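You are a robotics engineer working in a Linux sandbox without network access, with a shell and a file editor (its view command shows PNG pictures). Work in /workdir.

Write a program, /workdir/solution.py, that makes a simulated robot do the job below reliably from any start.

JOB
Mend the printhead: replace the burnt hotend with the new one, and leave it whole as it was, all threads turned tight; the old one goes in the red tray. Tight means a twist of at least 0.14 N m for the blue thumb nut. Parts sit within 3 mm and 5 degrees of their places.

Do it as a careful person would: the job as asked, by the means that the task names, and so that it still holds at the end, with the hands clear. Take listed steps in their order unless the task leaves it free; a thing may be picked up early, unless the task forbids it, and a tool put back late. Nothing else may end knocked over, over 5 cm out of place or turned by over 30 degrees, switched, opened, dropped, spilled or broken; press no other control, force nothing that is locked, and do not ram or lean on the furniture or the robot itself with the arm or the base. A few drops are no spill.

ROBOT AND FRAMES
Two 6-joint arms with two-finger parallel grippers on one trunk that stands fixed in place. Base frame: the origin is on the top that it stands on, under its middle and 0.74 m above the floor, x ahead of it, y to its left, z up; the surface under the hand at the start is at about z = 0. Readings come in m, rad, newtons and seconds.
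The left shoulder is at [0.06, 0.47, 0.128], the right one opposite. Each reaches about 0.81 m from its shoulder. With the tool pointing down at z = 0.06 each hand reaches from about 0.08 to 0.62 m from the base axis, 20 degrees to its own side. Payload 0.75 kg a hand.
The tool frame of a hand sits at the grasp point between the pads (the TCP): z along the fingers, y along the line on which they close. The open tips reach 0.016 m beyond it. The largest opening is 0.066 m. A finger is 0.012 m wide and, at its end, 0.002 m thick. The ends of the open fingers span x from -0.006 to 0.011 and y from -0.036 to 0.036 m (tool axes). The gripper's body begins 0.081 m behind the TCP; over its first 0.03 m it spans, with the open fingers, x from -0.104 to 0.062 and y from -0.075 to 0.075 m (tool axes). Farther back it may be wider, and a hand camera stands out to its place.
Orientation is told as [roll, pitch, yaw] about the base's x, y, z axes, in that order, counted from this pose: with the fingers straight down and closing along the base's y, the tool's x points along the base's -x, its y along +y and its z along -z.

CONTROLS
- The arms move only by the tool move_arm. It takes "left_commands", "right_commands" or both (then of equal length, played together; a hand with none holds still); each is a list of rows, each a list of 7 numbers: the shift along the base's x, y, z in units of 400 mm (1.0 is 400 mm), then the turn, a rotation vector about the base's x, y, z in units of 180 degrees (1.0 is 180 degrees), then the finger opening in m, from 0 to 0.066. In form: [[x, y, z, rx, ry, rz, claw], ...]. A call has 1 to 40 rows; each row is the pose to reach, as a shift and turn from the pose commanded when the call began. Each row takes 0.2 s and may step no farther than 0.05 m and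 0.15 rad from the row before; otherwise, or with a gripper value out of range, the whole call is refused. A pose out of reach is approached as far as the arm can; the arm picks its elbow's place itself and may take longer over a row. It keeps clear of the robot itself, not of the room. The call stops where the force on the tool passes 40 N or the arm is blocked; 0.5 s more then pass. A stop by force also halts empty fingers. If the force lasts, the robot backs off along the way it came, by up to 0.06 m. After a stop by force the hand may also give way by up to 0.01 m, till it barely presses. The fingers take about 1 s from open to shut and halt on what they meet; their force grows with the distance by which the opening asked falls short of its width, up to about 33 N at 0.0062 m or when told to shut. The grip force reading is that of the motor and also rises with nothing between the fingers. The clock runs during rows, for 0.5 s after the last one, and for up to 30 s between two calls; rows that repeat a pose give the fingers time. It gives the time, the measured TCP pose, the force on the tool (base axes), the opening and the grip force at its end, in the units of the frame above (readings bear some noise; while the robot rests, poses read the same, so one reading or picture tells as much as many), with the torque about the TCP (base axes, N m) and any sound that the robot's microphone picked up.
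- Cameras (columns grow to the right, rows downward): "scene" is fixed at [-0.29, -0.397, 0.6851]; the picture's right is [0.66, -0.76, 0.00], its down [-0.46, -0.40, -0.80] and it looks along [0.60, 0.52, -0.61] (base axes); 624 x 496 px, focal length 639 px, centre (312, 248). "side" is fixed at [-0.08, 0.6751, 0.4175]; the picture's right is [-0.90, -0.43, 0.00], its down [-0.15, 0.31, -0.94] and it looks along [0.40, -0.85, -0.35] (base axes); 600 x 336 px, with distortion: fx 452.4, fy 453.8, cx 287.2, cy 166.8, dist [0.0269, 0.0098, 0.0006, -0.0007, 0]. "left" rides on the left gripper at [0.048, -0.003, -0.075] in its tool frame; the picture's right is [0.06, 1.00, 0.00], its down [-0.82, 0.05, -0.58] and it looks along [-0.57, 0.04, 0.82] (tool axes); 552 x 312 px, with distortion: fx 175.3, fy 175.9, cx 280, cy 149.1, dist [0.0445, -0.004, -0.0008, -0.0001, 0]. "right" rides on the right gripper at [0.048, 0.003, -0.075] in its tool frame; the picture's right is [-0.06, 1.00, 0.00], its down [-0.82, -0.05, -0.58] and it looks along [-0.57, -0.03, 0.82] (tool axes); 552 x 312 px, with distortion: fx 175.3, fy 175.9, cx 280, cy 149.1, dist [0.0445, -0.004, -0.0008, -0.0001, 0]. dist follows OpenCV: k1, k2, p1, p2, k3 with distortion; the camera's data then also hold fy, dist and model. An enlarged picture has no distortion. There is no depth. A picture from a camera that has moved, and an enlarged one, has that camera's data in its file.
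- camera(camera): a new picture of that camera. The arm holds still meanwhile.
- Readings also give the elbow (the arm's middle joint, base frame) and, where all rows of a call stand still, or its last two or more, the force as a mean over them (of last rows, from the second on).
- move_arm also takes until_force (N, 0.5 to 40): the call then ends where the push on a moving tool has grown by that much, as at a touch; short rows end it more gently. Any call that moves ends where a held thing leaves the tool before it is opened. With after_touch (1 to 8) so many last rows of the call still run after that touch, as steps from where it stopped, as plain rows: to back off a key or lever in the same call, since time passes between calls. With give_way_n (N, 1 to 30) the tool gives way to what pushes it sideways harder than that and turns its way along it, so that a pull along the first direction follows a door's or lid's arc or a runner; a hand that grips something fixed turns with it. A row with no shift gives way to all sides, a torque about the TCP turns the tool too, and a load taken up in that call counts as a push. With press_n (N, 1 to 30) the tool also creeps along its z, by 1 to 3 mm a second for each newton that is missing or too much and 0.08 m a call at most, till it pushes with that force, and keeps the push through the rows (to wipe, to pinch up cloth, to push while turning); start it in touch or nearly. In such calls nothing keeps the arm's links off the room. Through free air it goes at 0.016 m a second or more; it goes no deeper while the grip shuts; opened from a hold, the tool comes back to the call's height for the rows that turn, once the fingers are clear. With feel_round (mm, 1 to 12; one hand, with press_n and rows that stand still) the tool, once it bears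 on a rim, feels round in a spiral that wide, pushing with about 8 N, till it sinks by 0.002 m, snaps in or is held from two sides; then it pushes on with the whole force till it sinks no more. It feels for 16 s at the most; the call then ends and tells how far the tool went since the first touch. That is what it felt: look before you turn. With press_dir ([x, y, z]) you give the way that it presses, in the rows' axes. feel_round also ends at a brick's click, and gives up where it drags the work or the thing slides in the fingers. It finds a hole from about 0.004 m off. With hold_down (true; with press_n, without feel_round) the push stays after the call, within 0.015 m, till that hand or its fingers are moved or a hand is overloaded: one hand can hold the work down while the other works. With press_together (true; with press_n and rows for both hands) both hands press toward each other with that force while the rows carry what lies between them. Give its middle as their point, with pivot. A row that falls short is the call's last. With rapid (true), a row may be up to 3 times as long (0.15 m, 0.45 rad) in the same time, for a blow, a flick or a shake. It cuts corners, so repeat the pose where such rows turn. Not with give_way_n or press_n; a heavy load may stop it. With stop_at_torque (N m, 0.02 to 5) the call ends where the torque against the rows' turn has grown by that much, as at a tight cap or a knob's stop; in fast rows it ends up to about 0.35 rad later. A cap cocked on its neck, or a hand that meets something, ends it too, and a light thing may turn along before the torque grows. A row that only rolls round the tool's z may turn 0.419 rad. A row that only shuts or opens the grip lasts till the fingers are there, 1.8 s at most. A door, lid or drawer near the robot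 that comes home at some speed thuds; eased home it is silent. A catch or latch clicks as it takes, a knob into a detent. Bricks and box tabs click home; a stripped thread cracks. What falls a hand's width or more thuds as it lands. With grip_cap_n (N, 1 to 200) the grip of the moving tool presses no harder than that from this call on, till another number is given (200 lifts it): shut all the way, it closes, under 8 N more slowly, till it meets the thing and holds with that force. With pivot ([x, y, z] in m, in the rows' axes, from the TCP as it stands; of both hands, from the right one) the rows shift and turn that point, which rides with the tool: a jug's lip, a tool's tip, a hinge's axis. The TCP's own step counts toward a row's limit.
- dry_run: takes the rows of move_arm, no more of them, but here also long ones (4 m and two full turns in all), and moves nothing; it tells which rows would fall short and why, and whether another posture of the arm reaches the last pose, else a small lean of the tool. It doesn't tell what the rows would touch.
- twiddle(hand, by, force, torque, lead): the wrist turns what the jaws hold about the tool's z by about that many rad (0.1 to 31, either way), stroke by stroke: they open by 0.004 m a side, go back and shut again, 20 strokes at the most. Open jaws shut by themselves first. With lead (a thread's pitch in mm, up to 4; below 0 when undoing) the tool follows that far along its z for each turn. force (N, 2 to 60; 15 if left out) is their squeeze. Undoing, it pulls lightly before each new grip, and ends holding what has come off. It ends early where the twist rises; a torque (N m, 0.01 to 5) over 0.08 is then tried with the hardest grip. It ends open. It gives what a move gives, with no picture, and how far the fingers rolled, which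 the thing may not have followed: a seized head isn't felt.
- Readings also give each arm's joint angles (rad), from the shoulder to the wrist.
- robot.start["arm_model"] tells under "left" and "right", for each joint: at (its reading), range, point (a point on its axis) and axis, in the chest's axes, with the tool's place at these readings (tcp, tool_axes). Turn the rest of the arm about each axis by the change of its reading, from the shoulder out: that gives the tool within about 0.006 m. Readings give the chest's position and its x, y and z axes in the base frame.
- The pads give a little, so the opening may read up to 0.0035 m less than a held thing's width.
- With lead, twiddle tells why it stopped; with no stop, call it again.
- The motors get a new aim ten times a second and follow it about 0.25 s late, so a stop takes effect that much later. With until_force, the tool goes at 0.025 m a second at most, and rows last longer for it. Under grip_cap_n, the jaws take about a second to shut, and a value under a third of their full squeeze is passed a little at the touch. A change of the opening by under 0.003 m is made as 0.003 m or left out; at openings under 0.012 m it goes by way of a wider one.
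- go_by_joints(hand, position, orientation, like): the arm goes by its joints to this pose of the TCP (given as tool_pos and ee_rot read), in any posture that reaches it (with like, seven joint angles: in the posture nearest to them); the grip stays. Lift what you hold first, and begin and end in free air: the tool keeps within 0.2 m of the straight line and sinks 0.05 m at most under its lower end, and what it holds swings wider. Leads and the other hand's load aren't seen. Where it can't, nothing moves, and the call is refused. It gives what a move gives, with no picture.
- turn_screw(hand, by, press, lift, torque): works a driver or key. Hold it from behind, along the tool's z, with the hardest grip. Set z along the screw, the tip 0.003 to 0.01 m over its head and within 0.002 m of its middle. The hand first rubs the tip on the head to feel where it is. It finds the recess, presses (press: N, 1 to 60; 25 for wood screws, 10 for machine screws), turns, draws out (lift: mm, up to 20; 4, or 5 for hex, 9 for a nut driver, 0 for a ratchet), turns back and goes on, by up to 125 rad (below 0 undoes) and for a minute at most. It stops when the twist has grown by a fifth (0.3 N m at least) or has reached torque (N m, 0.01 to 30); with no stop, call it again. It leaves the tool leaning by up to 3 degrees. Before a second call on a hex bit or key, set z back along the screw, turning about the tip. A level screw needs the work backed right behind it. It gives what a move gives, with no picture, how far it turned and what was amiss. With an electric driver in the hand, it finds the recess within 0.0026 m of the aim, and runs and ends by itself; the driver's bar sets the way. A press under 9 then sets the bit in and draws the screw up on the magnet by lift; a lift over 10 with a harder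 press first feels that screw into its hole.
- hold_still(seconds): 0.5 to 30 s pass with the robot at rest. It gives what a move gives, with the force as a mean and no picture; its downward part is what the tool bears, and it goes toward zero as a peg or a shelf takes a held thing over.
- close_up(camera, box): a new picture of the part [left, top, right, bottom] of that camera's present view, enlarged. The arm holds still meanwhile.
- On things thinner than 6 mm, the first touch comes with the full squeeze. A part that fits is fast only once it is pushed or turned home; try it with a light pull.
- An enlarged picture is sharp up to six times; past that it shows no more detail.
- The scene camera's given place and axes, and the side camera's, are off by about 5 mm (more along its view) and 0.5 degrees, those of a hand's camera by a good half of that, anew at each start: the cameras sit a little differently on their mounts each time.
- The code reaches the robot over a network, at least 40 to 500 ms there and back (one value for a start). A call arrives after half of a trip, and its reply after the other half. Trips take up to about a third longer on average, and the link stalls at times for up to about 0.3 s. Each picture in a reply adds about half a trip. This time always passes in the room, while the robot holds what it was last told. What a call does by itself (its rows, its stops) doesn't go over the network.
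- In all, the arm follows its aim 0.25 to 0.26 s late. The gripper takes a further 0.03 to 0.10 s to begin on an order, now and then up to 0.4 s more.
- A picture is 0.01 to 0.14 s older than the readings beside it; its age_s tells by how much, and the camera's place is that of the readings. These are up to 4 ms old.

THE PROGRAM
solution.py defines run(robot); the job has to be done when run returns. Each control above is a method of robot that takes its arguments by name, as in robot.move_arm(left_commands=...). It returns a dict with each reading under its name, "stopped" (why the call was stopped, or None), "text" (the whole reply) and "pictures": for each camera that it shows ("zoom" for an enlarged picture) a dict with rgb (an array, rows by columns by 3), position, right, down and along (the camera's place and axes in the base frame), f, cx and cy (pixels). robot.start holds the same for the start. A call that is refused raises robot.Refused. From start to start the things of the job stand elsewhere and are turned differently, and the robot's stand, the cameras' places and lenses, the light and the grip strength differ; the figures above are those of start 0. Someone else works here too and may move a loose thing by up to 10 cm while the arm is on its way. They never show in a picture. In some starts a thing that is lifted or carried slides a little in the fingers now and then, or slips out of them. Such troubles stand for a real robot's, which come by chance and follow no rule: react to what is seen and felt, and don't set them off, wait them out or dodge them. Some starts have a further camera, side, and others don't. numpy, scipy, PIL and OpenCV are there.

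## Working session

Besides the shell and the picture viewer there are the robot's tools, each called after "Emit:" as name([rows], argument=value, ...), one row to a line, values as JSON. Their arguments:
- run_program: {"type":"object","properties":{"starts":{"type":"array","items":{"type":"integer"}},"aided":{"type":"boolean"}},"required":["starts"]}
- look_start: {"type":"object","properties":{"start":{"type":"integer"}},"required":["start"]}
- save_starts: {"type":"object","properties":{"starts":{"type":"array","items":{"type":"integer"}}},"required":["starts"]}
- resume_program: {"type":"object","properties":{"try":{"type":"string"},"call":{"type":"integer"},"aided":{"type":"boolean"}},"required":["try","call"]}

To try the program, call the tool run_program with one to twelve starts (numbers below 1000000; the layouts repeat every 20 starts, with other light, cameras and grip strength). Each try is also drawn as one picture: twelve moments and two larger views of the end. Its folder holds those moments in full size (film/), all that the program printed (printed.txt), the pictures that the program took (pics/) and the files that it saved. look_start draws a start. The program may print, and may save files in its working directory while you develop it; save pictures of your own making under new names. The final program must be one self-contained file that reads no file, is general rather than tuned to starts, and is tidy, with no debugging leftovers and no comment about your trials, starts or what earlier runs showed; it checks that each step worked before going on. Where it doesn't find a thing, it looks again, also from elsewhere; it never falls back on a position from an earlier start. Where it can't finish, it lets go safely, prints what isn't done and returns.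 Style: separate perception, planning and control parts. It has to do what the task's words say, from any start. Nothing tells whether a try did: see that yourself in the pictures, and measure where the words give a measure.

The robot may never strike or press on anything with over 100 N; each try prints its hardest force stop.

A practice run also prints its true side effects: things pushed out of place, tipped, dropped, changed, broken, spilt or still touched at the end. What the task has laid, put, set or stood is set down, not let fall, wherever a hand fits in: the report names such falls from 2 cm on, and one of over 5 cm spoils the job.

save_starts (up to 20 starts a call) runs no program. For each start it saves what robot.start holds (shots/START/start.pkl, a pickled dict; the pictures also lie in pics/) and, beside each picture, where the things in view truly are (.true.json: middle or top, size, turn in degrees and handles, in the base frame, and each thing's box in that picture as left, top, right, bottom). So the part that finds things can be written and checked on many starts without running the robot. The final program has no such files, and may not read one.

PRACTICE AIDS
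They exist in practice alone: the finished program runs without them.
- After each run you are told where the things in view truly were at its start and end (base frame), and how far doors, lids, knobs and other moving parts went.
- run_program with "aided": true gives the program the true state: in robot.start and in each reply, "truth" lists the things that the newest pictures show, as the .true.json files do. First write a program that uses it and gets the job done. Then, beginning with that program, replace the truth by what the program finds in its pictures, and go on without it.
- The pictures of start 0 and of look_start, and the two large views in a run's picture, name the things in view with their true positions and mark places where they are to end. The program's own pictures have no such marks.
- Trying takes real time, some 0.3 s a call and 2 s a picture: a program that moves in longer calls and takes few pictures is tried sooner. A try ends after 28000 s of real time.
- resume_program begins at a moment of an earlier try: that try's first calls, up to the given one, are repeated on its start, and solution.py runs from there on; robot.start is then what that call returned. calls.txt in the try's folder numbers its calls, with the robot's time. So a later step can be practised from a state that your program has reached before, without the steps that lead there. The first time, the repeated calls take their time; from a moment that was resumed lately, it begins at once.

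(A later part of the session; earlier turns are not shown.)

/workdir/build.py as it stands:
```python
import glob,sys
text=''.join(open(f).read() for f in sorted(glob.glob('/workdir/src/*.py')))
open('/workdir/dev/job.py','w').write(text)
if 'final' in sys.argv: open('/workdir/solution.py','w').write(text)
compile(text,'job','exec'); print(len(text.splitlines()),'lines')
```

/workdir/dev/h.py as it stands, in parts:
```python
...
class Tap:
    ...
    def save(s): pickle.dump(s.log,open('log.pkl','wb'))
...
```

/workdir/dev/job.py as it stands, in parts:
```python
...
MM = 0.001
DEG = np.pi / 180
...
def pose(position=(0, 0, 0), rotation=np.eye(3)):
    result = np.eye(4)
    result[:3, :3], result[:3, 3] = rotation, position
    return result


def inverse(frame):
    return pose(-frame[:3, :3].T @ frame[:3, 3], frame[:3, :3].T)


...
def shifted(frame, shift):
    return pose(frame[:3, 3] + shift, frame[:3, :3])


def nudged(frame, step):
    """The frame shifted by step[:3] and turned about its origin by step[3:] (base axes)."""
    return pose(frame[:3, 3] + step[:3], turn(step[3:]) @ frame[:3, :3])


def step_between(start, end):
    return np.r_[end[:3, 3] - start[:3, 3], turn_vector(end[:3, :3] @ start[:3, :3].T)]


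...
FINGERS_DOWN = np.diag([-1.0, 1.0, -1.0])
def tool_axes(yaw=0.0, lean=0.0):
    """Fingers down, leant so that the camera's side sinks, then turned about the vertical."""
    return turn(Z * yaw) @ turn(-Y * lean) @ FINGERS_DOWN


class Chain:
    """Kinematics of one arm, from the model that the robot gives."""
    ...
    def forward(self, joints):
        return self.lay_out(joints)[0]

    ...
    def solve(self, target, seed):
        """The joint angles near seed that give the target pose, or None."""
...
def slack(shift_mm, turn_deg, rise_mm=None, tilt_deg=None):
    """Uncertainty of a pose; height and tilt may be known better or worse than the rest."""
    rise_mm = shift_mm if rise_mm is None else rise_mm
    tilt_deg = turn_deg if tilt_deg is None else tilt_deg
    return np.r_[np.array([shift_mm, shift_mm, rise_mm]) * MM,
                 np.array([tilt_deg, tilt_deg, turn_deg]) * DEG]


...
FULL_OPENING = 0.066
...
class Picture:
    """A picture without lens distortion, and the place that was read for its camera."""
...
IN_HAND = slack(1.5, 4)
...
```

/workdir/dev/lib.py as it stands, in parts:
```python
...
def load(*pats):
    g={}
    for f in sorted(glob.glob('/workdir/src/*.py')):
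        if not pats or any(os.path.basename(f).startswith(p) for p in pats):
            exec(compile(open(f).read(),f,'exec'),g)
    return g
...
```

```bash
cd /workdir
cat > src/70_hand.py <<'EOF'


# ======================================================================================
# Control, part 1: one arm
# ======================================================================================

class Hand:
    """One arm with its gripper. Poses given to it and by it are the true ones.

    A joint sags below its aim, and sticks until the aim leads it by a dead band; the sag is
    learnt from each free move. Its reading is off by an offset that each look measures anew.
    """

    DEAD_BAND = np.array([4, 12, 9, 2.5, 3, 4]) * 1e-3
    SCATTER = np.array([1.3, 2.5, 2.5, 1.0, 1.5, 1.5]) * 1e-3

    def __init__(self, robot, side):
        self.robot, self.side = robot, side
        self.chain = Chain(robot.start, side)
        self.offsets, self.seen_at = np.zeros(6), None
        self.sag = np.array([0, 15, 9, 0, 0, 0]) * 1e-3
        self.held = self.grasp = None
        self.opening = FULL_OPENING
        self.read(robot.start)
        self.aim = self.joints.copy()
        self.mount = inverse(self.tool) @ Picture(robot.start["pictures"][side]).read_pose

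    def read(self, reply):
        side = self.side
        rotation = Rotation.from_euler("xyz", reply[f"{side}_ee_rot"]).as_matrix() @ FINGERS_DOWN
        angles = np.array(reply[f"{side}_joint angles"])[Chain.MOVING]
        solved = self.chain.solve(pose(reply[f"{side}_tool_pos"], rotation), angles)
        self.joints = angles if solved is None else solved
        self.width = reply[f"{side}_width"]
        self.force = np.array(reply[f"{side}_wrist_force"])
        self.torque = np.array(reply[f"{side}_torque"])
        self.reply = reply
        if self.held:
            self.held.pose = self.tool @ self.grasp
        return reply

    @property
    def tool(self):
        return self.chain.forward(self.joints + self.offsets)

    def doubt(self):
        """How far off the believed pose may be, in mm and degrees."""
        if self.seen_at is None:
            return 12, 3
        moved = np.linalg.norm((self.joints - self.seen_at)[:5])
        return min(1 + 8 * moved, 12), min(0.4 + 2 * moved, 3)

    def correct(self, tool):
        """Takes in where a look found the tool and what it holds."""
        self.offsets = self.chain.solve(tool, self.joints + self.offsets) - self.joints
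        self.seen_at = self.joints.copy()
        if self.held:
            self.grasp = inverse(tool) @ self.held.pose

    def take(self, body):
        self.held, self.grasp = body, inverse(self.tool) @ body.pose
        body.rides, body.slack = True, IN_HAND

    def let_go(self, leeway):
        self.held.rides, self.held.slack = False, leeway
        self.held = self.grasp = None

    def play(self, aims, **options):
        """Runs through the aims; tells why the arm stopped early, if it did."""
        for first in range(0, len(aims), 40):
            start = self.chain.forward(self.aim)
            steps = [step_between(start, self.chain.forward(aim)) for aim in aims[first:first + 40]]
            rows = [[*map(float, step[:3] / 0.4), *map(float, step[3:] / np.pi), float(self.opening)] for step in steps]
            reply = self.read(self.robot.move_arm(**{f"{self.side}_commands": rows}, **options))
            if reply["stopped"]:
                self.aim = self.joints.copy()
                return reply["stopped"]
            self.aim = np.array(aims[first:first + 40][-1])

    def jump(self, target):
        """Goes through free air by the joints, which also makes the aim known exactly."""
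        aim = self.chain.solve(target, self.joints + self.offsets) - self.offsets - self.sag
        command = self.chain.forward(aim)
        angles = Rotation.from_matrix(command[:3, :3] @ FINGERS_DOWN).as_euler("xyz")
        self.read(self.robot.go_by_joints(hand=self.side, position=command[:3, 3].tolist(), orientation=angles.tolist(),
                                          like=np.insert(aim, 2, 0).tolist()))
        self.aim = aim

    def follow(self, path, free=True, **options):
        """Leads the joints along a path. A free move is one in which the hand touches nothing."""
        path = np.array([self.joints, *path])
        ways = np.clip(np.diff(path, axis=0) / 0.0005, -1, 1)
        aims = path[1:] - self.sag + self.DEAD_BAND * ways
        stopped = self.play([path[0] - self.sag + self.DEAD_BAND * ways[0], *aims], **options)
        if free and not stopped:
            lag = self.joints - self.aim
            self.sag = np.where(np.abs(ways[-1]) == 1, lag + self.DEAD_BAND * ways[-1],
                                np.clip(self.sag, lag - self.DEAD_BAND, lag + self.DEAD_BAND))
        return stopped

    def move(self, *targets, stride=0.03, **options):
        """Goes through the targets in straight lines."""
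        path, here, joints = [], self.tool, self.joints + self.offsets
        for target in targets:
            step = step_between(here, target)
            count = int(max(np.linalg.norm(step[:3]) / stride, np.linalg.norm(step[3:]) / 0.11)) + 1
            for k in range(1, count + 1):
                joints = self.chain.solve(nudged(here, step * k / count), joints)
                path.append(joints - self.offsets)
            here = target
        return self.follow(path, **options)

    def steer(self, target, tolerance, tries=8):
        """Closes in on a near target, moving only those joints that are likely to help."""
        for _ in range(tries):
            tool, jacobian = self.chain.jacobian(self.joints + self.offsets)
            error, effect = step_between(tool, target) / tolerance, jacobian / tolerance[:, None]
            if np.abs(error).max() < 1:
                return True
            options = []
            for chosen in map(np.array, itertools.product((0, 1), repeat=6)):
                change = np.linalg.lstsq(effect * chosen, error, rcond=None)[0] * chosen
                cost = np.sum((effect @ change - error) ** 2) + np.sum((effect * chosen * self.SCATTER) ** 2) / 2
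                options.append((cost if chosen.any() else np.inf, change))
            self.follow([self.joints + min(options, key=lambda option: option[0])[1]])
        return False

    def roll(self, angle, stride=0.4, **options):
        """Turns the last joint alone, to this angle."""
        count = int(abs(angle - self.aim[5]) / stride) + 1
        return self.play([np.r_[self.aim[:5], a] for a in np.linspace(self.aim[5], angle, count + 1)[1:]], **options)

    def grip(self, opening, rows=1, **options):
        self.opening = opening
        return self.play([self.aim] * rows, **options)
EOF
python3 build.py
cat > solution.py <<'EOF'
import sys; sys.path.insert(0,'/workdir/dev')
from h import *
def run(robot):
    robot=Tap(robot); out=[]
    try: main(robot,out)
    finally: pickle.dump(out,open('out.pkl','wb'))
def main(robot,out):
    rng=np.random.default_rng(1)
    L,R=Hand(robot,'left'),Hand(robot,'right'); H=R
    L.jump(pose([0.22,0.40,0.25],tool_axes()))
    f=H.follow
    def follow(path,**k):
        q=H.joints.copy(); s=H.sag.copy(); r=f(path,**k); out.append(('f',q,np.array(path),H.joints.copy(),H.aim.copy(),s,H.sag.copy())); return r
    H.follow=follow
    tol=slack(0.4,0.6,1.0)
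    for name,T0 in (('far',pose([0.28,0.02,0.19],tool_axes())),('near',pose([0.23,-0.2,0.12],tool_axes())),('lean',pose([0.28,-0.03,0.19],tool_axes(40*DEG,65*DEG)))):
        H.move(shifted(T0,Z*0.03))
        for rep in range(6):
            T=nudged(T0,rng.uniform(-1,1,6)*slack(15,2)); H.move(T); e0=step_between(H.tool,T); n=robot.n; ok=H.steer(T,tol); n1=robot.n-n
            T=shifted(T,-Z*0.015); H.move(T,stride=0.005); e1=step_between(H.tool,T); n=robot.n; ok2=H.steer(T,tol)
            out.append(('r',f'{name} {e0[:3]/MM} {n1} {ok} | {e1[:3]/MM} {robot.n-n} {ok2} sag {H.sag*1e3}'))
EOF
```

```text
779 lines
```

Emit:
run_program(starts=[22])

```text
start 22: the program crashed; ended at 2 s after 1 calls; force stops 0; side effects: none; picture: runs/012_start22/film.png
truly, at the start (base frame, m): new hotend middle [0.207, -0.023, 0.025], turned 17.0 degrees; orange fan cover middle [0.235, 0.07, 0.087], turned -90.0 degrees; blue thumb nut middle [0.235, 0.108, 0.108], turned -90.0 degrees; blue thumb nut middle [0.235, 0.032, 0.108], turned -90.0 degrees; burnt hotend middle [0.235, 0.07, 0.074], turned -90.0 degrees; head scrap top [0.22, -0.135, 0.016], turned -90.0 degrees; printhead middle [0.235, 0.07, 0.06], turned -90.0 degrees; red tray middle [0.22, -0.135, 0.024], turned -90.0 degrees; printhead kit board middle [0.25, 0.07, 0.019], turned -90.0 degrees; leaflet middle [0.52, 0.005, 0.133], turned -77.0 degrees; blue cloth middle [0.264, 0.515, 0.023], its own corners [[0.187, 0.538, 0.001], [0.194, 0.426, 0.007], [0.341, 0.549, 0.001], [0.248, 0.576, 0.018]], 21% lying open
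truly, at the end (base frame, m): new hotend middle [0.207, -0.023, 0.025], turned 17.0 degrees; orange fan cover middle [0.235, 0.07, 0.087], turned -90.0 degrees; blue thumb nut middle [0.235, 0.108, 0.108], turned -90.0 degrees; blue thumb nut middle [0.235, 0.032, 0.108], turned -90.0 degrees; burnt hotend middle [0.235, 0.07, 0.074], turned -90.0 degrees; head scrap top [0.22, -0.135, 0.016], turned -90.0 degrees; blue cloth middle [0.264, 0.515, 0.023], its own corners [[0.187, 0.538, 0.001], [0.194, 0.426, 0.007], [0.341, 0.549, 0.001], [0.248, 0.576, 0.018]], 21% lying open; printhead middle [0.235, 0.07, 0.06], turned -90.0 degrees; red tray middle [0.22, -0.135, 0.024], turned -90.0 degrees; printhead kit board middle [0.25, 0.07, 0.019], turned -90.0 degrees; leaflet middle [0.52, 0.005, 0.133], turned -77.0 degrees
Traceback (most recent call last):
  File "solution.py", line 5, in run
    try: main(robot,out)
         ~~~~^^^^^^^^^^^
  File "solution.py", line 17, in main
    H.move(shifted(T0,Z*0.03))
    ~~~~~~^^^^^^^^^^^^^^^^^^^^
  File "/workdir/dev/job.py", line 753, in move
    path.append(joints - self.offsets)
                ~~~~~~~^~~~~~~~~~~~~~
TypeError: unsupported operand type(s) for -: 'NoneType' and 'float'
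```

```bash
cd /workdir; python3 - <<'EOF'
import pickle,glob
for o in pickle.load(open(glob.glob('runs/012_*')[0]+'/out.pkl','rb')):
    if o[0]=='r': print(o[1])
EOF
```

```text
(no output)
```

```bash
cd /workdir; sed -i "s/pose(\[0.28,0.02,0.19\],tool_axes())/pose([0.28,-0.03,0.165],tool_axes())/; s/shifted(T0,Z\*0.03)/shifted(T0,Z*0.01)/; s/pose(\[0.28,-0.03,0.19\],tool_axes(40/pose([0.28,-0.05,0.22],tool_axes(40/; s/pose(\[0.23,-0.2,0.12\]/pose([0.23,-0.2,0.16]/" solution.py
```

```text
(no output)
```

Emit:
run_program(starts=[22], aided=true)

```text
start 22: the program ran to its end; ended at 291 s after 275 calls; force stops 0; side effects: none; picture: runs/013_start22/film.png
truly, at the start (base frame, m): new hotend middle [0.207, -0.023, 0.025], turned 17.0 degrees; orange fan cover middle [0.235, 0.07, 0.087], turned -90.0 degrees; blue thumb nut middle [0.235, 0.108, 0.108], turned -90.0 degrees; blue thumb nut middle [0.235, 0.032, 0.108], turned -90.0 degrees; burnt hotend middle [0.235, 0.07, 0.074], turned -90.0 degrees; head scrap top [0.22, -0.135, 0.016], turned -90.0 degrees; printhead middle [0.235, 0.07, 0.06], turned -90.0 degrees; red tray middle [0.22, -0.135, 0.024], turned -90.0 degrees; printhead kit board middle [0.25, 0.07, 0.019], turned -90.0 degrees; leaflet middle [0.52, 0.005, 0.133], turned -77.0 degrees; blue cloth middle [0.264, 0.515, 0.023], its own corners [[0.187, 0.538, 0.001], [0.194, 0.426, 0.007], [0.341, 0.549, 0.001], [0.248, 0.576, 0.018]], 21% lying open
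truly, at the end (base frame, m): new hotend middle [0.207, -0.023, 0.025], turned 17.0 degrees; orange fan cover middle [0.235, 0.07, 0.087], turned -90.0 degrees; blue thumb nut middle [0.235, 0.108, 0.108], turned -90.0 degrees; blue thumb nut middle [0.235, 0.032, 0.108], turned -90.0 degrees; burnt hotend middle [0.235, 0.07, 0.074], turned -90.0 degrees; head scrap top [0.22, -0.135, 0.016], turned -90.0 degrees; printhead middle [0.235, 0.07, 0.06], turned -90.0 degrees; red tray middle [0.22, -0.135, 0.024], turned -90.0 degrees; printhead kit board middle [0.25, 0.07, 0.019], turned -90.0 degrees; blue cloth middle [0.264, 0.515, 0.023], its own corners [[0.187, 0.538, 0.001], [0.194, 0.426, 0.007], [0.341, 0.549, 0.001], [0.248, 0.576, 0.018]], 21% lying open; leaflet middle [0.52, 0.005, 0.133], turned -77.0 degrees
```

```bash
cd /workdir; python3 - <<'EOF'
import pickle,glob
for o in pickle.load(open(glob.glob('runs/013_*')[0]+'/out.pkl','rb')):
    if o[0]=='r': print(o[1])
EOF
```

```text
far [ 1.05  1.41 -0.38] 8 False | [-0.15 -0.69  0.22] 8 False sag [  1.4   -8.37  33.31  -2.56 -13.48   3.56]
far [-2.17 -1.52 -2.91] 8 False | [1.33 0.38 1.69] 1 True sag [-0.64 -5.73 25.92 -0.57 -9.31  1.75]
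far [ 3.19 -1.15 -0.8 ] 6 True | [ 0.49 -1.15 -1.5 ] 5 True sag [  3.27  -7.06  22.82  -3.12 -14.09   6.49]
far [-0.8  -0.43 -0.59] 8 False | [0.2  2.07 2.91] 5 True sag [  0.59  -8.58  19.4   -4.8  -13.3    0.32]
far [0.05 3.34 2.24] 8 False | [ 0.45 -1.86 -1.76] 5 True sag [  1.5   -7.54  24.28  -3.94 -10.99   3.22]
far [-0.92  0.08 -1.59] 4 True | [0.88 1.58 3.2 ] 8 False sag [-1.49 -9.37 26.3  -2.14 -7.68  0.58]
near [-0.11 -0.74  2.28] 8 False | [0.19 1.96 1.48] 8 False sag [ -4.79 -11.34   9.03   1.45   4.49  -7.38]
near [ 1.99 -0.9  -4.4 ] 8 False | [-0.21  0.    3.3 ] 8 False sag [ -3.46 -16.46   4.42   1.72   6.27  -3.67]
near [ 1.34  0.69 -0.1 ] 8 False | [1.24 0.49 0.4 ] 8 False sag [ -1.62 -20.86   8.46   1.11   8.53  -5.09]
near [-1.16 -1.15 -0.74] 8 False | [ 1.24 -0.15  1.06] 8 False sag [ -1.94 -18.24   7.43   0.86   7.45   3.97]
near [ 0.92  0.01 -2.33] 8 False | [-2.28 -0.39  0.57] 8 False sag [ -4.11 -15.45   2.23   3.77   6.78  -1.  ]
near [1.06 1.68 2.05] 8 False | [-0.24  1.88  0.05] 8 False sag [ -2.41 -21.93   7.67  -2.92   9.11  -1.31]
lean [-0.16 -0.22 -3.41] 3 True | [ 0.74 -1.02 -1.01] 3 True sag [ -9.71 -12.46   7.4   21.51 -24.62 -31.45]
lean [-0.8   1.87  3.61] 3 True | [ 2.21 -2.93 -0.79] 5 True sag [ -7.08  -8.92   6.55   5.61 -19.7  -16.68]
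lean [ 1.14  0.58 -0.24] 7 True | [0.14 1.28 1.16] 3 True sag [-10.68 -16.6   14.21  27.67 -24.45 -40.2 ]
lean [-0.16 -1.84  1.39] 7 True | [-1.06 -1.04  0.59] 8 False sag [ -9.4  -15.48   7.13   9.42 -27.92 -23.93]
lean [-3.22  4.59  4.81] 8 False | [ -3.12   3.69 -13.49] 8 False sag [-157.79 -221.54   22.07  265.11  -31.68 -559.04]
lean [-4.28 -3.34  4.51] 8 False | [ 0.62  3.86 -1.39] 2 True sag [-158.3  -200.27   14.25  279.03  -13.82 -564.39]
```

```bash
cd /workdir/dev; cat > an4.py <<'EOF'
from h import *
import glob
np.set_printoptions(precision=1,suppress=True,linewidth=200,formatter={'float':lambda v:'%5.1f'%v})
st=pickle.load(open('/workdir/shots/2/start.pkl','rb')); K=Chain(st,'right')
o=[x for x in pickle.load(open(glob.glob('../runs/013_*')[0]+'/out.pkl','rb')) if x[0]=='f']
pa=None
for k,(_,q,path,q1,aim,s0,s1) in enumerate(o):
    if 1<=k<20 or 88<=k<104:
        J=K.jacobian(q)[1]
        print(k,'want',(path[-1]-q)*1e3,'daim',(aim-pa)*1e3,'got',(q1-q)*1e3,'xyz err',(J@(q1-path[-1]))[:3]*1e3)
    pa=aim
EOF
python3 an4.py
```

```text
1 want [ 11.1  45.1  19.9   2.6 -80.6  19.4] daim [ 11.1  45.1  19.9   5.6 -80.6  19.4] got [ 12.4  38.5  29.5   1.0 -82.8  26.3] xyz err [ -1.1  -1.4   0.3]
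2 want [  0.0   0.0   0.0  -1.6  -8.4  -5.3] daim [ -4.0 -12.0  -9.0  -6.6  -8.4 -13.3] got [  0.2  -0.6   5.0  -3.1  -9.3  -4.7] xyz err [ -0.2  -0.9  -1.3]
3 want [  0.0   0.0   0.0   1.0  -4.4   0.0] daim [  0.2  -0.6   5.0   6.0  -4.4   4.0] got [ -0.1   1.5  -2.8   2.1  -7.6  -1.3] xyz err [  0.4   1.2   0.2]
4 want [  0.0   0.0   0.0  -0.9   6.3   0.0] daim [ -0.1   1.5  -2.8  -5.9  12.3  -1.3] got [  0.6  -2.1   2.5  -4.8   9.5   1.0] xyz err [ -0.1  -1.3   0.2]
5 want [  0.0   0.0   0.0   2.4  -5.9   0.0] daim [  0.6  -2.1   2.5   7.4 -11.9   1.0] got [ -0.4   1.3  -1.9   3.9  -7.5  -0.6] xyz err [  0.2   0.7  -0.0]
6 want [  0.0   0.0   0.0   0.0   3.7   0.0] daim [ -0.4   1.3  -1.9  -2.5   9.7  -0.6] got [  0.5   0.3  -2.1   0.6  12.1   0.7] xyz err [ -0.9  -0.9   0.4]
7 want [  0.0   0.0   0.0  -2.6  -6.2   0.0] daim [  0.5   0.3  -2.1  -4.5 -12.2   0.7] got [ -0.3  -0.6   0.7   1.6 -14.9  -0.6] xyz err [  0.1   1.7   0.1]
8 want [  0.0   0.0   0.0  -3.3   8.0   1.1] daim [ -0.3  -0.6   0.7  -3.3  14.0   4.5] got [  0.4   1.0  -1.5  -7.0  10.5   0.9] xyz err [  0.4  -0.4  -0.0]
9 want [  0.0   0.0   0.0   2.7   0.0   0.0] daim [  0.4   1.0  -1.5   7.7  -3.0  -4.0] got [ -1.0  -1.4   2.2   7.2  -1.9  -1.3] xyz err [ -0.4   0.1  -0.0]
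10 want [ -1.3  10.2  33.3   1.2 -36.7  -0.8] daim [ -5.0  20.8  44.6   0.1 -41.6  -3.8] got [  0.5   4.7  43.4  -2.8 -51.6   0.7] xyz err [  0.2   0.7  -0.2]
11 want [  0.0   0.0   0.0   0.0   3.6   0.0] daim [  4.0 -12.0  -9.0  -2.5   9.6   3.2] got [ -0.1   2.4  -2.7   0.7  15.0   0.0] xyz err [ -0.8  -1.4  -0.5]
12 want [  0.0   0.0   0.0  -1.1  -8.3   0.0] daim [ -0.1   2.4  -2.7  -2.9 -14.3   0.0] got [  0.0   0.1  -9.3  -2.4  -2.0   0.0] xyz err [  0.6   0.6   2.7]
13 want [  0.0   4.0   0.0   1.3   4.1   0.0] daim [  0.0  16.1  -9.0   6.3  10.1   0.0] got [  0.3  11.9  -4.2   0.5  -1.9   0.3] xyz err [  1.0   2.0  -2.6]
14 want [  0.0  -5.5   0.0   0.0  10.6   0.0] daim [  0.3 -29.5  -4.2  -2.5  10.6   0.3] got [  0.2  -3.4   0.2   0.1   7.6   0.2] xyz err [  0.1   0.6  -1.1]
15 want [  0.0  -2.2   0.0   0.0   2.7   0.0] daim [  0.2  -2.2   0.2   0.1   2.7   0.2] got [ -1.2  -1.6  -3.0   1.8   3.2  -1.3] xyz err [  0.4   0.4   0.6]
16 want [  0.0   0.0   0.0   0.0   2.8   0.0] daim [ -1.2  12.0  -3.0   1.8   2.8  -1.3] got [  0.9   0.6  -4.5   1.0   8.8   0.9] xyz err [ -0.7   0.1   1.0]
17 want [  0.0   0.0   5.7  -2.5  -7.3   0.0] daim [  0.9   0.6  10.2  -4.1 -13.3   0.9] got [ -0.5  -1.3   2.0  -0.6 -11.0  -0.6] xyz err [  0.6   1.4   1.8]
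18 want [  0.0   0.0   6.8   0.0   0.0   0.0] daim [ -0.5  -1.3   6.8   2.5   3.0  -0.6] got [  0.3  -1.5   4.1  -0.4  -1.7   0.3] xyz err [  0.3   0.8   1.6]
19 want [-32.7  12.6 -107.3   1.8 168.4 -40.1] daim [-36.5  23.1 -125.3   2.4 169.6 -43.8] got [-36.4  15.0 -121.2   4.8 170.3 -43.2] xyz err [  2.3   1.9   3.0]
88 want [ 40.9  20.7  52.9 -10.3 -24.1  20.6] daim [ 48.9  44.7  52.9 -10.3 -30.1  28.6] got [ 43.9  26.9  53.9 -13.8 -28.1  22.9] xyz err [  0.2   0.9  -2.3]
89 want [  0.0  -7.1   0.0  -1.2   2.6   1.7] daim [ -4.0 -31.1  -9.0  -1.2   8.6   1.7] got [ -0.9  -8.3  -0.1   0.9   9.0  -1.2] xyz err [ -0.7  -1.1   0.5]
90 want [  0.0   0.0   0.0  -0.7  -6.5   1.7] daim [ -0.9  12.0  -0.1  -0.7 -12.5   1.7] got [ -1.0   0.4  -1.0   0.3  -9.7  -0.9] xyz err [  0.5   0.7   0.1]
91 want [  0.0   0.0   0.0   0.0   4.6   1.4] daim [ -1.0   0.4  -1.0   2.5  10.6   1.4] got [  0.8   0.6  -0.9  -3.8   2.7   2.7] xyz err [  0.7   0.3   0.1]
92 want [  0.0   1.9   0.0   3.1   3.3   0.0] daim [  0.8  14.4  -0.9   3.1   3.3  -4.0] got [  0.1   3.3   2.1   3.1   3.4   1.2] xyz err [ -0.3  -0.5  -1.0]
93 want [  0.0  -3.1   0.0   0.0  -3.1  -1.5] daim [  0.1 -27.1   2.1  -2.5  -9.1  -4.3] got [ -0.2 -10.5  -0.1  -2.0  -5.6   0.4] xyz err [  0.5   0.1   2.4]
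94 want [  0.0   7.6   0.0   2.3   2.7  -2.2] daim [ -0.2  31.6  -0.1   2.8   8.7  -2.2] got [ -0.3  12.2   0.8   4.5   7.1   0.4] xyz err [ -0.8  -0.6  -1.7]
95 want [  0.0  -5.3   0.0  -1.8  -5.5  -3.0] daim [ -0.3 -29.3   0.8  -6.8 -11.5  -3.0] got [  0.5  -8.6  -0.1  -3.9  -2.8  -5.4] xyz err [ -0.1  -0.6   1.1]
96 want [  0.0   3.4   0.0   1.4  -2.5   3.1] daim [  0.5  27.4  -0.1   6.4  -2.5  11.1] got [  0.3   8.2  -0.2   4.1 -10.4   6.4] xyz err [  0.3   1.9  -1.5]
97 want [ -2.3  10.1  35.4   0.3 -40.1  -5.6] daim [ -6.0  10.1  44.3  -1.8 -40.1 -13.6] got [ -4.8  10.8  40.1   0.1 -37.8  -4.7] xyz err [ -0.1  -1.9  -1.5]
98 want [  0.0  -4.4   0.0   4.0  -9.1  -4.4] daim [  4.0 -28.4  -9.0   6.0  -9.1  -4.4] got [ -0.2 -12.5   1.7   3.1  -5.9  -7.9] xyz err [ -0.4  -1.2   2.1]
99 want [  0.0   6.9   0.0   1.3  -5.5   3.1] daim [ -0.2  30.9   1.7   1.3  -5.5  11.1] got [ -0.5  15.3  -1.8  -0.2  -5.4   2.5] xyz err [  0.7   0.3  -2.1]
100 want [  0.0  -7.0   0.0   2.4   2.6   0.0] daim [ -0.5 -31.0  -1.8   2.4   8.6  -4.0] got [ -0.4 -14.5   1.9   6.0   3.2  -0.0] xyz err [ -0.9  -0.4   1.8]
101 want [  0.0   6.0   0.0  -3.0  -3.4   0.0] daim [ -0.4  30.0   1.9  -8.0  -9.4  -0.0] got [ -0.1  10.2  -1.2  -3.8  -8.9  -0.0] xyz err [  0.9   1.2  -1.0]
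102 want [  0.0  -3.3   0.0   0.9   7.2   0.0] daim [ -0.1 -27.3  -1.2   5.9  13.2  -0.0] got [ -0.4  -7.9  -0.6  -0.2  10.8  -0.4] xyz err [  0.0  -0.7   1.6]
103 want [  0.0   5.1   0.0   1.8  -2.6   0.0] daim [ -0.4  29.1  -0.6   1.8  -8.6  -0.4] got [ -1.8  12.5  -1.2   4.2  -6.4  -2.1] xyz err [  0.7   1.0  -2.0]
```

```bash
cd /workdir; cat > solution.py <<'EOF'
import sys; sys.path.insert(0,'/workdir/dev')
from h import *
def run(robot):
    robot=Tap(robot); out=[]
    try: main(robot,out)
    finally: pickle.dump(out,open('out.pkl','wb'))
def main(robot,out):
    L,R=Hand(robot,'left'),Hand(robot,'right'); H=R
    L.jump(pose([0.22,0.40,0.25],tool_axes()))
    H.jump(pose([0.27,-0.04,0.165],tool_axes())); q0=H.aim.copy(); H.play([q0+H.DEAD_BAND*s*(-1)**k for k,s in enumerate(np.linspace(3,0,12))])
    for j,step,n in ((4,1.5,12),(3,1.5,10),(0,1.5,12),(1,3,15),(2,3,14)):
        J=H.chain.jacobian(H.joints)[1][:3,j]; p0=H.tool[:3,3]; a0=H.reply['right_joint angles']; row=[]
        for k in list(range(1,n//2+2))+list(range(n//2,-n//2-1,-1))+list(range(-n//2+1,1)):
            q=q0.copy(); q[j]+=k*step*1e-3; H.play([q]); d=H.tool[:3,3]-p0
            row.append((k*step,d@J/(J@J)*1e3,(H.reply['right_joint angles'][Chain.MOVING[j]]-a0[Chain.MOVING[j]])*1e3))
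        out.append((j,np.array(row)))
EOF
```

```text
(no output)
```

Emit:
run_program(starts=[22], aided=true)

```text
start 22: the program crashed; ended at 3 s after 3 calls; force stops 0; side effects: none; picture: runs/014_start22/film.png
truly, at the start (base frame, m): new hotend middle [0.207, -0.023, 0.025], turned 17.0 degrees; orange fan cover middle [0.235, 0.07, 0.087], turned -90.0 degrees; blue thumb nut middle [0.235, 0.108, 0.108], turned -90.0 degrees; blue thumb nut middle [0.235, 0.032, 0.108], turned -90.0 degrees; burnt hotend middle [0.235, 0.07, 0.074], turned -90.0 degrees; head scrap top [0.22, -0.135, 0.016], turned -90.0 degrees; printhead middle [0.235, 0.07, 0.06], turned -90.0 degrees; red tray middle [0.22, -0.135, 0.024], turned -90.0 degrees; printhead kit board middle [0.25, 0.07, 0.019], turned -90.0 degrees; leaflet middle [0.52, 0.005, 0.133], turned -77.0 degrees; blue cloth middle [0.264, 0.515, 0.023], its own corners [[0.187, 0.538, 0.001], [0.194, 0.426, 0.007], [0.341, 0.549, 0.001], [0.248, 0.576, 0.018]], 21% lying open
truly, at the end (base frame, m): new hotend middle [0.207, -0.023, 0.025], turned 17.0 degrees; orange fan cover middle [0.235, 0.07, 0.087], turned -90.0 degrees; blue thumb nut middle [0.235, 0.108, 0.108], turned -90.0 degrees; blue thumb nut middle [0.235, 0.032, 0.108], turned -90.0 degrees; burnt hotend middle [0.235, 0.07, 0.074], turned -90.0 degrees; head scrap top [0.22, -0.135, 0.016], turned -90.0 degrees; printhead middle [0.235, 0.07, 0.06], turned -90.0 degrees; red tray middle [0.22, -0.135, 0.024], turned -90.0 degrees; printhead kit board middle [0.25, 0.07, 0.019], turned -90.0 degrees; leaflet middle [0.52, 0.005, 0.133], turned -77.0 degrees; blue cloth middle [0.264, 0.515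, 0.023], its own corners [[0.187, 0.538, 0.001], [0.194, 0.426, 0.007], [0.341, 0.549, 0.001], [0.248, 0.576, 0.018]], 21% lying open
Traceback (most recent call last):
  File "solution.py", line 5, in run
    try: main(robot,out)
         ~~~~^^^^^^^^^^^
  File "solution.py", line 10, in main
    H.jump(pose([0.27,-0.04,0.165],tool_axes())); q0=H.aim.copy(); H.play([q0+H.DEAD_BAND*s*(-1)**k for k,s in enumerate(np.linspace(3,0,12))])
                                                                   ~~~~~~^^^^^^^^^^^^^^^^^^^^^^^^^^^^^^^^^^^^^^^^^^^^^^^^^^^^^^^^^^^^^^^^^^^^^^
  File "/workdir/dev/job.py", line 718, in play
    reply = self.read(self.robot.move_arm(**{f"{self.side}_commands": rows}, **options))
                      ~~~~~~~~~~~~~~~~~~~^^^^^^^^^^^^^^^^^^^^^^^^^^^^^^^^^^^^^^^^^^^^^^
  File "/workdir/dev/h.py", line 20, in g
    s.n+=1; r=f(**k); s.note(r)
              ~^^^^^
Refused: row 2 steps farther than a row can; nothing moved
```

```bash
cd /workdir; python3 - <<'EOF'
import pickle,glob
for j,a in pickle.load(open(glob.glob('runs/014_*')[0]+'/out.pkl','rb')):
    print('joint',j)
    for r in a.T: print(' '.join('%5.1f'%v for v in r))
EOF
```

```text
(no output)
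```

```bash
cd /workdir; sed -i 's/H.DEAD_BAND\*s\*(-1)/H.DEAD_BAND*[1,1,-1,1,1,1]*s*(-1)/' solution.py
```

```text
(no output)
```

Emit:
run_program(starts=[22], aided=true)

```text
start 22: the program ran to its end; ended at 115 s after 139 calls; force stops 0; side effects: none; picture: runs/015_start22/film.png
truly, at the start (base frame, m): new hotend middle [0.207, -0.023, 0.025], turned 17.0 degrees; orange fan cover middle [0.235, 0.07, 0.087], turned -90.0 degrees; blue thumb nut middle [0.235, 0.108, 0.108], turned -90.0 degrees; blue thumb nut middle [0.235, 0.032, 0.108], turned -90.0 degrees; burnt hotend middle [0.235, 0.07, 0.074], turned -90.0 degrees; head scrap top [0.22, -0.135, 0.016], turned -90.0 degrees; printhead middle [0.235, 0.07, 0.06], turned -90.0 degrees; red tray middle [0.22, -0.135, 0.024], turned -90.0 degrees; printhead kit board middle [0.25, 0.07, 0.019], turned -90.0 degrees; leaflet middle [0.52, 0.005, 0.133], turned -77.0 degrees; blue cloth middle [0.264, 0.515, 0.023], its own corners [[0.187, 0.538, 0.001], [0.194, 0.426, 0.007], [0.341, 0.549, 0.001], [0.248, 0.576, 0.018]], 21% lying open
truly, at the end (base frame, m): new hotend middle [0.207, -0.023, 0.025], turned 17.0 degrees; orange fan cover middle [0.235, 0.07, 0.087], turned -90.0 degrees; blue thumb nut middle [0.235, 0.108, 0.108], turned -90.0 degrees; blue thumb nut middle [0.235, 0.032, 0.108], turned -90.0 degrees; burnt hotend middle [0.235, 0.07, 0.074], turned -90.0 degrees; head scrap top [0.22, -0.135, 0.016], turned -90.0 degrees; printhead middle [0.235, 0.07, 0.06], turned -90.0 degrees; red tray middle [0.22, -0.135, 0.024], turned -90.0 degrees; printhead kit board middle [0.25, 0.07, 0.019], turned -90.0 degrees; leaflet middle [0.52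, 0.005, 0.133], turned -77.0 degrees; blue cloth middle [0.264, 0.515, 0.023], its own corners [[0.187, 0.538, 0.001], [0.194, 0.426, 0.007], [0.341, 0.549, 0.001], [0.248, 0.576, 0.018]], 21% lying open
```

```bash
cd /workdir; python3 - <<'EOF'
import pickle,glob
for j,a in pickle.load(open(glob.glob('runs/015_*')[0]+'/out.pkl','rb')):
    print('joint',j)
    for r in a.T: print(' '.join('%5.1f'%v for v in r))
EOF
```

```text
joint 4
  1.5   3.0   4.5   6.0   7.5   9.0  10.5   9.0   7.5   6.0   4.5   3.0   1.5   0.0  -1.5  -3.0  -4.5  -6.0  -7.5  -9.0  -7.5  -6.0  -4.5  -3.0  -1.5   0.0
 -1.1   0.2   7.1   7.6   7.1   7.1   7.6   5.8   5.8   6.2   7.6   7.6   7.2   7.0   0.4   0.2  -4.2  -4.2  -4.2  -2.0  -2.4  -3.8  -4.0  -4.0  -4.0  -2.0
 -2.0  -4.0   3.0   5.0   5.0   5.0   3.0   2.0   2.0   2.0   2.0   2.0   2.0   3.0  -5.0  -5.0  -9.0  -9.0  -9.0  -7.0  -7.0  -7.0  -7.0  -7.0  -7.0  -5.0
joint 3
  1.5   3.0   4.5   6.0   7.5   9.0   7.5   6.0   4.5   3.0   1.5   0.0  -1.5  -3.0  -4.5  -6.0  -7.5  -6.0  -4.5  -3.0  -1.5   0.0
  0.5   0.5   5.2   4.9   4.9   4.9   5.4   5.4   5.4   5.4   5.4   5.4   5.2   5.6  -0.8  -1.0  -4.5  -4.7  -4.7  -4.7  -4.5   0.7
  0.0   0.0   5.0   5.0   5.0   5.0   5.0   5.0   5.0   5.0   5.0   5.0   5.0   5.0  -2.0  -2.0  -5.0  -5.0  -5.0  -5.0  -5.0   0.0
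joint 0
  1.5   3.0   4.5   6.0   7.5   9.0  10.5   9.0   7.5   6.0   4.5   3.0   1.5   0.0  -1.5  -3.0  -4.5  -6.0  -7.5  -9.0  -7.5  -6.0  -4.5  -3.0  -1.5   0.0
 -0.1  -0.1   0.1   0.0   0.2   2.2   4.2   4.4   4.4   4.6   4.5   4.5   4.5   4.5   4.2   2.2   2.1   0.7  -1.6  -3.1  -3.5  -3.6  -3.7  -3.8  -4.0  -4.0
  0.0   0.0   0.0   0.0   0.0   2.0   5.0   5.0   5.0   5.0   5.0   5.0   5.0   5.0   5.0   4.0   4.0   0.0  -2.0  -3.0  -3.0  -3.0  -3.0  -3.0  -3.0  -3.0
joint 1
  3.0   6.0   9.0  12.0  15.0  18.0  21.0  24.0  21.0  18.0  15.0  12.0   9.0   6.0   3.0   0.0  -3.0  -6.0  -9.0 -12.0 -15.0 -18.0 -21.0 -24.0 -21.0 -18.0 -15.0 -12.0  -9.0  -6.0  -3.0   0.0
 -0.2  -0.7  -0.7  -0.5   5.9   6.4  10.0  13.3  13.3  13.5  13.5  13.3  11.2  11.4  11.2  11.0   8.2   6.1   5.4   2.0  -0.7  -1.8  -3.3 -10.9 -11.3 -11.3 -11.6 -11.6 -12.1 -11.8 -11.5 -11.5
  0.0   0.0   0.0   0.0   7.0   7.0  11.0  14.0  14.0  14.0  14.0  14.0  14.0  14.0  14.0  14.0  11.0   9.0   9.0   5.0   2.0   2.0   0.0  -7.0  -9.0  -9.0  -9.0  -9.0  -9.0  -9.0  -9.0  -9.0
joint 2
  3.0   6.0   9.0  12.0  15.0  18.0  21.0  24.0  21.0  18.0  15.0  12.0   9.0   6.0   3.0   0.0  -3.0  -6.0  -9.0 -12.0 -15.0 -18.0 -21.0 -18.0 -15.0 -12.0  -9.0  -6.0  -3.0   0.0
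  0.9   1.4   8.1  10.0  14.3  19.1  22.9  27.7  29.8  30.1  28.9  22.4  19.4  19.9  17.5  13.7  13.6  11.1   8.5   2.8  -1.1  -1.5  -5.1  -4.8  -6.6  -5.5  -3.5  -3.3   0.3   0.8
  0.0   2.0   9.0   9.0  14.0  21.0  25.0  30.0  30.0  30.0  28.0  19.0  18.0  18.0  14.0  11.0  11.0   9.0   7.0  -2.0  -3.0  -5.0  -9.0  -9.0  -9.0  -7.0  -5.0  -5.0  -3.0  -2.0
```

```bash
cd /workdir
python3 - <<'EOF'
s=open('src/70_hand.py').read()
s=s.replace('''    DEAD_BAND = np.array([4, 12, 9, 2.5, 3, 4]) * 1e-3
    SCATTER = np.array([1.3, 2.5, 2.5, 1.0, 1.5, 1.5]) * 1e-3
''','''    DEAD_BAND = np.array([4.5, 9.5, 6, 0, 0, 3]) * 1e-3
    STICKING = np.array([7, 14, 10, 6, 7, 7]) * 1e-3
    JOLT = np.array([0, 0, 0, 10, 11, 0]) * 1e-3
    SCATTER = np.array([1.5, 3, 3, 1, 1.5, 2]) * 1e-3
''')
s=s.replace('''        rotation = Rotation.from_euler("xyz", reply[f"{side}_ee_rot"]).as_matrix() @ FINGERS_DOWN
        angles = np.array(reply[f"{side}_joint angles"])[Chain.MOVING]
        solved = self.chain.solve(pose(reply[f"{side}_tool_pos"], rotation), angles)
        self.joints = angles if solved is None else solved
''','''        angles = np.array(reply[f"{side}_joint angles"])[Chain.MOVING]
        tool, jacobian = self.chain.jacobian(angles)
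        self.joints = angles + np.linalg.pinv(jacobian[:3]) @ (reply[f"{side}_tool_pos"] - tool[:3, 3])
''')
s=s.replace('''        stopped = self.play([path[0] - self.sag + self.DEAD_BAND * ways[0], *aims], **options)
''','''        first = path[0] - self.sag + self.DEAD_BAND * ways[0]
        if jolt:
            first = np.where(self.JOLT * ways[0], aims[0] - self.JOLT * np.sign(ways[0]), first)
        stopped = self.play([first] * (2 if jolt else 1) + list(aims), **options)
''').replace("def follow(self, path, free=True, **options)","def follow(self, path, free=True, jolt=False, **options)")
s=s.replace("np.clip(self.sag, lag - self.DEAD_BAND, lag + self.DEAD_BAND)","np.clip(self.sag, lag - self.STICKING, lag + self.STICKING)")
s=s.replace("key=lambda option: option[0])[1]])","key=lambda option: option[0])[1]], jolt=True)")
open('src/70_hand.py','w').write(s)
EOF
python3 build.py
cat > solution.py <<'EOF'
import sys; sys.path.insert(0,'/workdir/dev')
from h import *
def run(robot):
    robot=Tap(robot); out=[]
    try: main(robot,out)
    finally: pickle.dump(out,open('out.pkl','wb')); robot.save()
def main(robot,out):
    rng=np.random.default_rng(1)
    L,R=Hand(robot,'left'),Hand(robot,'right'); H=R
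    L.jump(pose([0.22,0.40,0.25],tool_axes())); R.jump(pose([0.25,-0.1,0.2],tool_axes()))
    f=H.follow
    def follow(path,**k):
        q=H.joints.copy(); s=H.sag.copy(); r=f(path,**k); out.append(('f',q,np.array(path),H.joints.copy(),H.aim.copy(),s,H.sag.copy())); return r
    H.follow=follow
    tol=slack(0.5,0.7,1.2)
    for name,T0 in (('far',pose([0.28,-0.03,0.165],tool_axes())),('near',pose([0.23,-0.2,0.16],tool_axes())),('lean',pose([0.30,-0.08,0.22],tool_axes(55*DEG,60*DEG)))):
        H.move(shifted(T0,Z*0.01))
        for rep in range(5):
            T=nudged(T0,rng.uniform(-1,1,6)*slack(15,2)); H.move(T); e0=step_between(H.tool,T); n=robot.n; ok=H.steer(T,tol); n1=robot.n-n
            T=shifted(T,-Z*0.015); H.move(T,stride=0.005); e1=step_between(H.tool,T); n=robot.n; ok2=H.steer(T,tol)
            out.append(('r',f'{name} {e0[:3]/MM} {n1} {ok} | {e1[:3]/MM} {robot.n-n} {ok2} sag {H.sag*1e3}'))
EOF
cat > dev/show_r.py <<'EOF'
import pickle,glob,sys
for d in sorted(glob.glob(f'/workdir/runs/{sys.argv[1]}_*')):
  for o in pickle.load(open(d+'/out.pkl','rb')):
    if o[0]=='r': print(o[1])
EOF
```

```text
783 lines
```

Emit:
run_program(starts=[22], aided=true)

```text
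start 22: the program crashed; ended at 185 s after 148 calls; force stops 0; side effects: none; picture: runs/016_start22/film.png
truly, at the start (base frame, m): new hotend middle [0.207, -0.023, 0.025], turned 17.0 degrees; orange fan cover middle [0.235, 0.07, 0.087], turned -90.0 degrees; blue thumb nut middle [0.235, 0.108, 0.108], turned -90.0 degrees; blue thumb nut middle [0.235, 0.032, 0.108], turned -90.0 degrees; burnt hotend middle [0.235, 0.07, 0.074], turned -90.0 degrees; head scrap top [0.22, -0.135, 0.016], turned -90.0 degrees; printhead middle [0.235, 0.07, 0.06], turned -90.0 degrees; red tray middle [0.22, -0.135, 0.024], turned -90.0 degrees; printhead kit board middle [0.25, 0.07, 0.019], turned -90.0 degrees; leaflet middle [0.52, 0.005, 0.133], turned -77.0 degrees; blue cloth middle [0.264, 0.515, 0.023], its own corners [[0.187, 0.538, 0.001], [0.194, 0.426, 0.007], [0.341, 0.549, 0.001], [0.248, 0.576, 0.018]], 21% lying open
truly, at the end (base frame, m): new hotend middle [0.207, -0.023, 0.025], turned 17.0 degrees; orange fan cover middle [0.235, 0.07, 0.087], turned -90.0 degrees; blue thumb nut middle [0.235, 0.108, 0.108], turned -90.0 degrees; blue thumb nut middle [0.235, 0.032, 0.108], turned -90.0 degrees; burnt hotend middle [0.235, 0.07, 0.074], turned -90.0 degrees; head scrap top [0.22, -0.135, 0.016], turned -90.0 degrees; red tray middle [0.22, -0.135, 0.024], turned -90.0 degrees; printhead middle [0.235, 0.07, 0.06], turned -90.0 degrees; printhead kit board middle [0.25, 0.07, 0.019], turned -90.0 degrees; blue cloth middle [0.264, 0.515, 0.023], its own corners [[0.187, 0.538, 0.001], [0.194, 0.426, 0.007], [0.341, 0.549, 0.001], [0.248, 0.576, 0.018]], 21% lying open; leaflet middle [0.52, 0.005, 0.133], turned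 -77.0 degrees
Traceback (most recent call last):
  File "solution.py", line 5, in run
    try: main(robot,out)
         ~~~~^^^^^^^^^^^
  File "solution.py", line 19, in main
    T=nudged(T0,rng.uniform(-1,1,6)*slack(15,2)); H.move(T); e0=step_between(H.tool,T); n=robot.n; ok=H.steer(T,tol); n1=robot.n-n
                                                                                                      ~~~~~~~^^^^^^^
  File "/workdir/dev/job.py", line 773, in steer
    self.follow([self.joints + min(options, key=lambda option: option[0])[1]], jolt=True)
    ~~~~~~~~~~~^^^^^^^^^^^^^^^^^^^^^^^^^^^^^^^^^^^^^^^^^^^^^^^^^^^^^^^^^^^^^^^^^^^^^^^^^^
  File "solution.py", line 13, in follow
    q=H.joints.copy(); s=H.sag.copy(); r=f(path,**k); out.append(('f',q,np.array(path),H.joints.copy(),H.aim.copy(),s,H.sag.copy())); return r
                                         ~^^^^^^^^^^
  File "/workdir/dev/job.py", line 742, in follow
    stopped = self.play([first] * (2 if jolt else 1) + list(aims), **options)
  File "/workdir/dev/job.py", line 719, in play
    reply = self.read(self.robot.move_arm(**{f"{self.side}_commands": rows}, **options))
                      ~~~~~~~~~~~~~~~~~~~^^^^^^^^^^^^^^^^^^^^^^^^^^^^^^^^^^^^^^^^^^^^^^
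  File "/workdir/dev/h.py", line 20, in g
    s.n+=1; r=f(**k); s.note(r)
              ~^^^^^
Refused: row 1 steps farther than a row can; nothing moved
```

```bash
cd /workdir; python3 dev/show_r.py 016
```

```text
far [ 0.35 -0.99 -2.98] 6 True | [-0.15  0.11  1.42] 3 True sag [ 0.83 23.16 11.91 -6.23  0.77 -0.96]
far [ 0.93  0.58 -1.11] 8 False | [0.03 0.18 0.69] 0 True sag [-0.4  14.56  7.97  0.53  1.93 -0.72]
far [ 2.89 -1.35  5.7 ] 5 True | [-1.41  1.25 -1.4 ] 8 False sag [ 0.77 20.96 11.07  0.49  1.27  3.33]
far [-1.6  -1.83  0.61] 1 True | [1.1  1.37 2.41] 4 True sag [-0.59 17.64  8.18  4.06  2.84  1.27]
far [-0.75  1.04  1.84] 8 False | [ 0.45 -0.16 -1.86] 8 False sag [-1.32 22.3   8.13 -1.25 -5.24  1.42]
near [ 0.88  1.28 -0.9 ] 2 True | [ 1.88 -1.52  0.6 ] 1 True sag [-1.25  8.01 10.49  5.42 -3.13 -1.67]
near [1.49 0.56 2.68] 6 True | [-0.41 -1.44 -2.32] 8 False sag [ 0.17 11.28  6.53 -6.35  1.5   0.71]
near [1.69 2.6  1.9 ] 8 False | [ 0.49  0.2  -0.3 ] 0 True sag [ 1.01 10.19  7.11 -1.15  3.99  8.4 ]
near [1.94 1.09 0.6 ] 3 True | [ 0.44 -0.71 -0.8 ] 8 False sag [ 1.66  9.35  7.11 -0.48  6.11 -0.29]
near [-0.26 -0.75 -1.34] 8 False | [-0.56  3.25  1.26] 3 True sag [ 0.68  7.75 11.74  1.94  0.8  -2.29]
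lean [-1.08 -0.89 -2.13] 3 True | [ 1.82 -1.69  0.97] 8 False sag [  3.39   5.74   6.41 -37.03   0.5   38.76]
lean [1.26 1.48 8.15] 7 True | [-0.84 -0.62 -2.05] 1 True sag [  2.38  10.45  11.45 -23.66   6.46  29.78]
```

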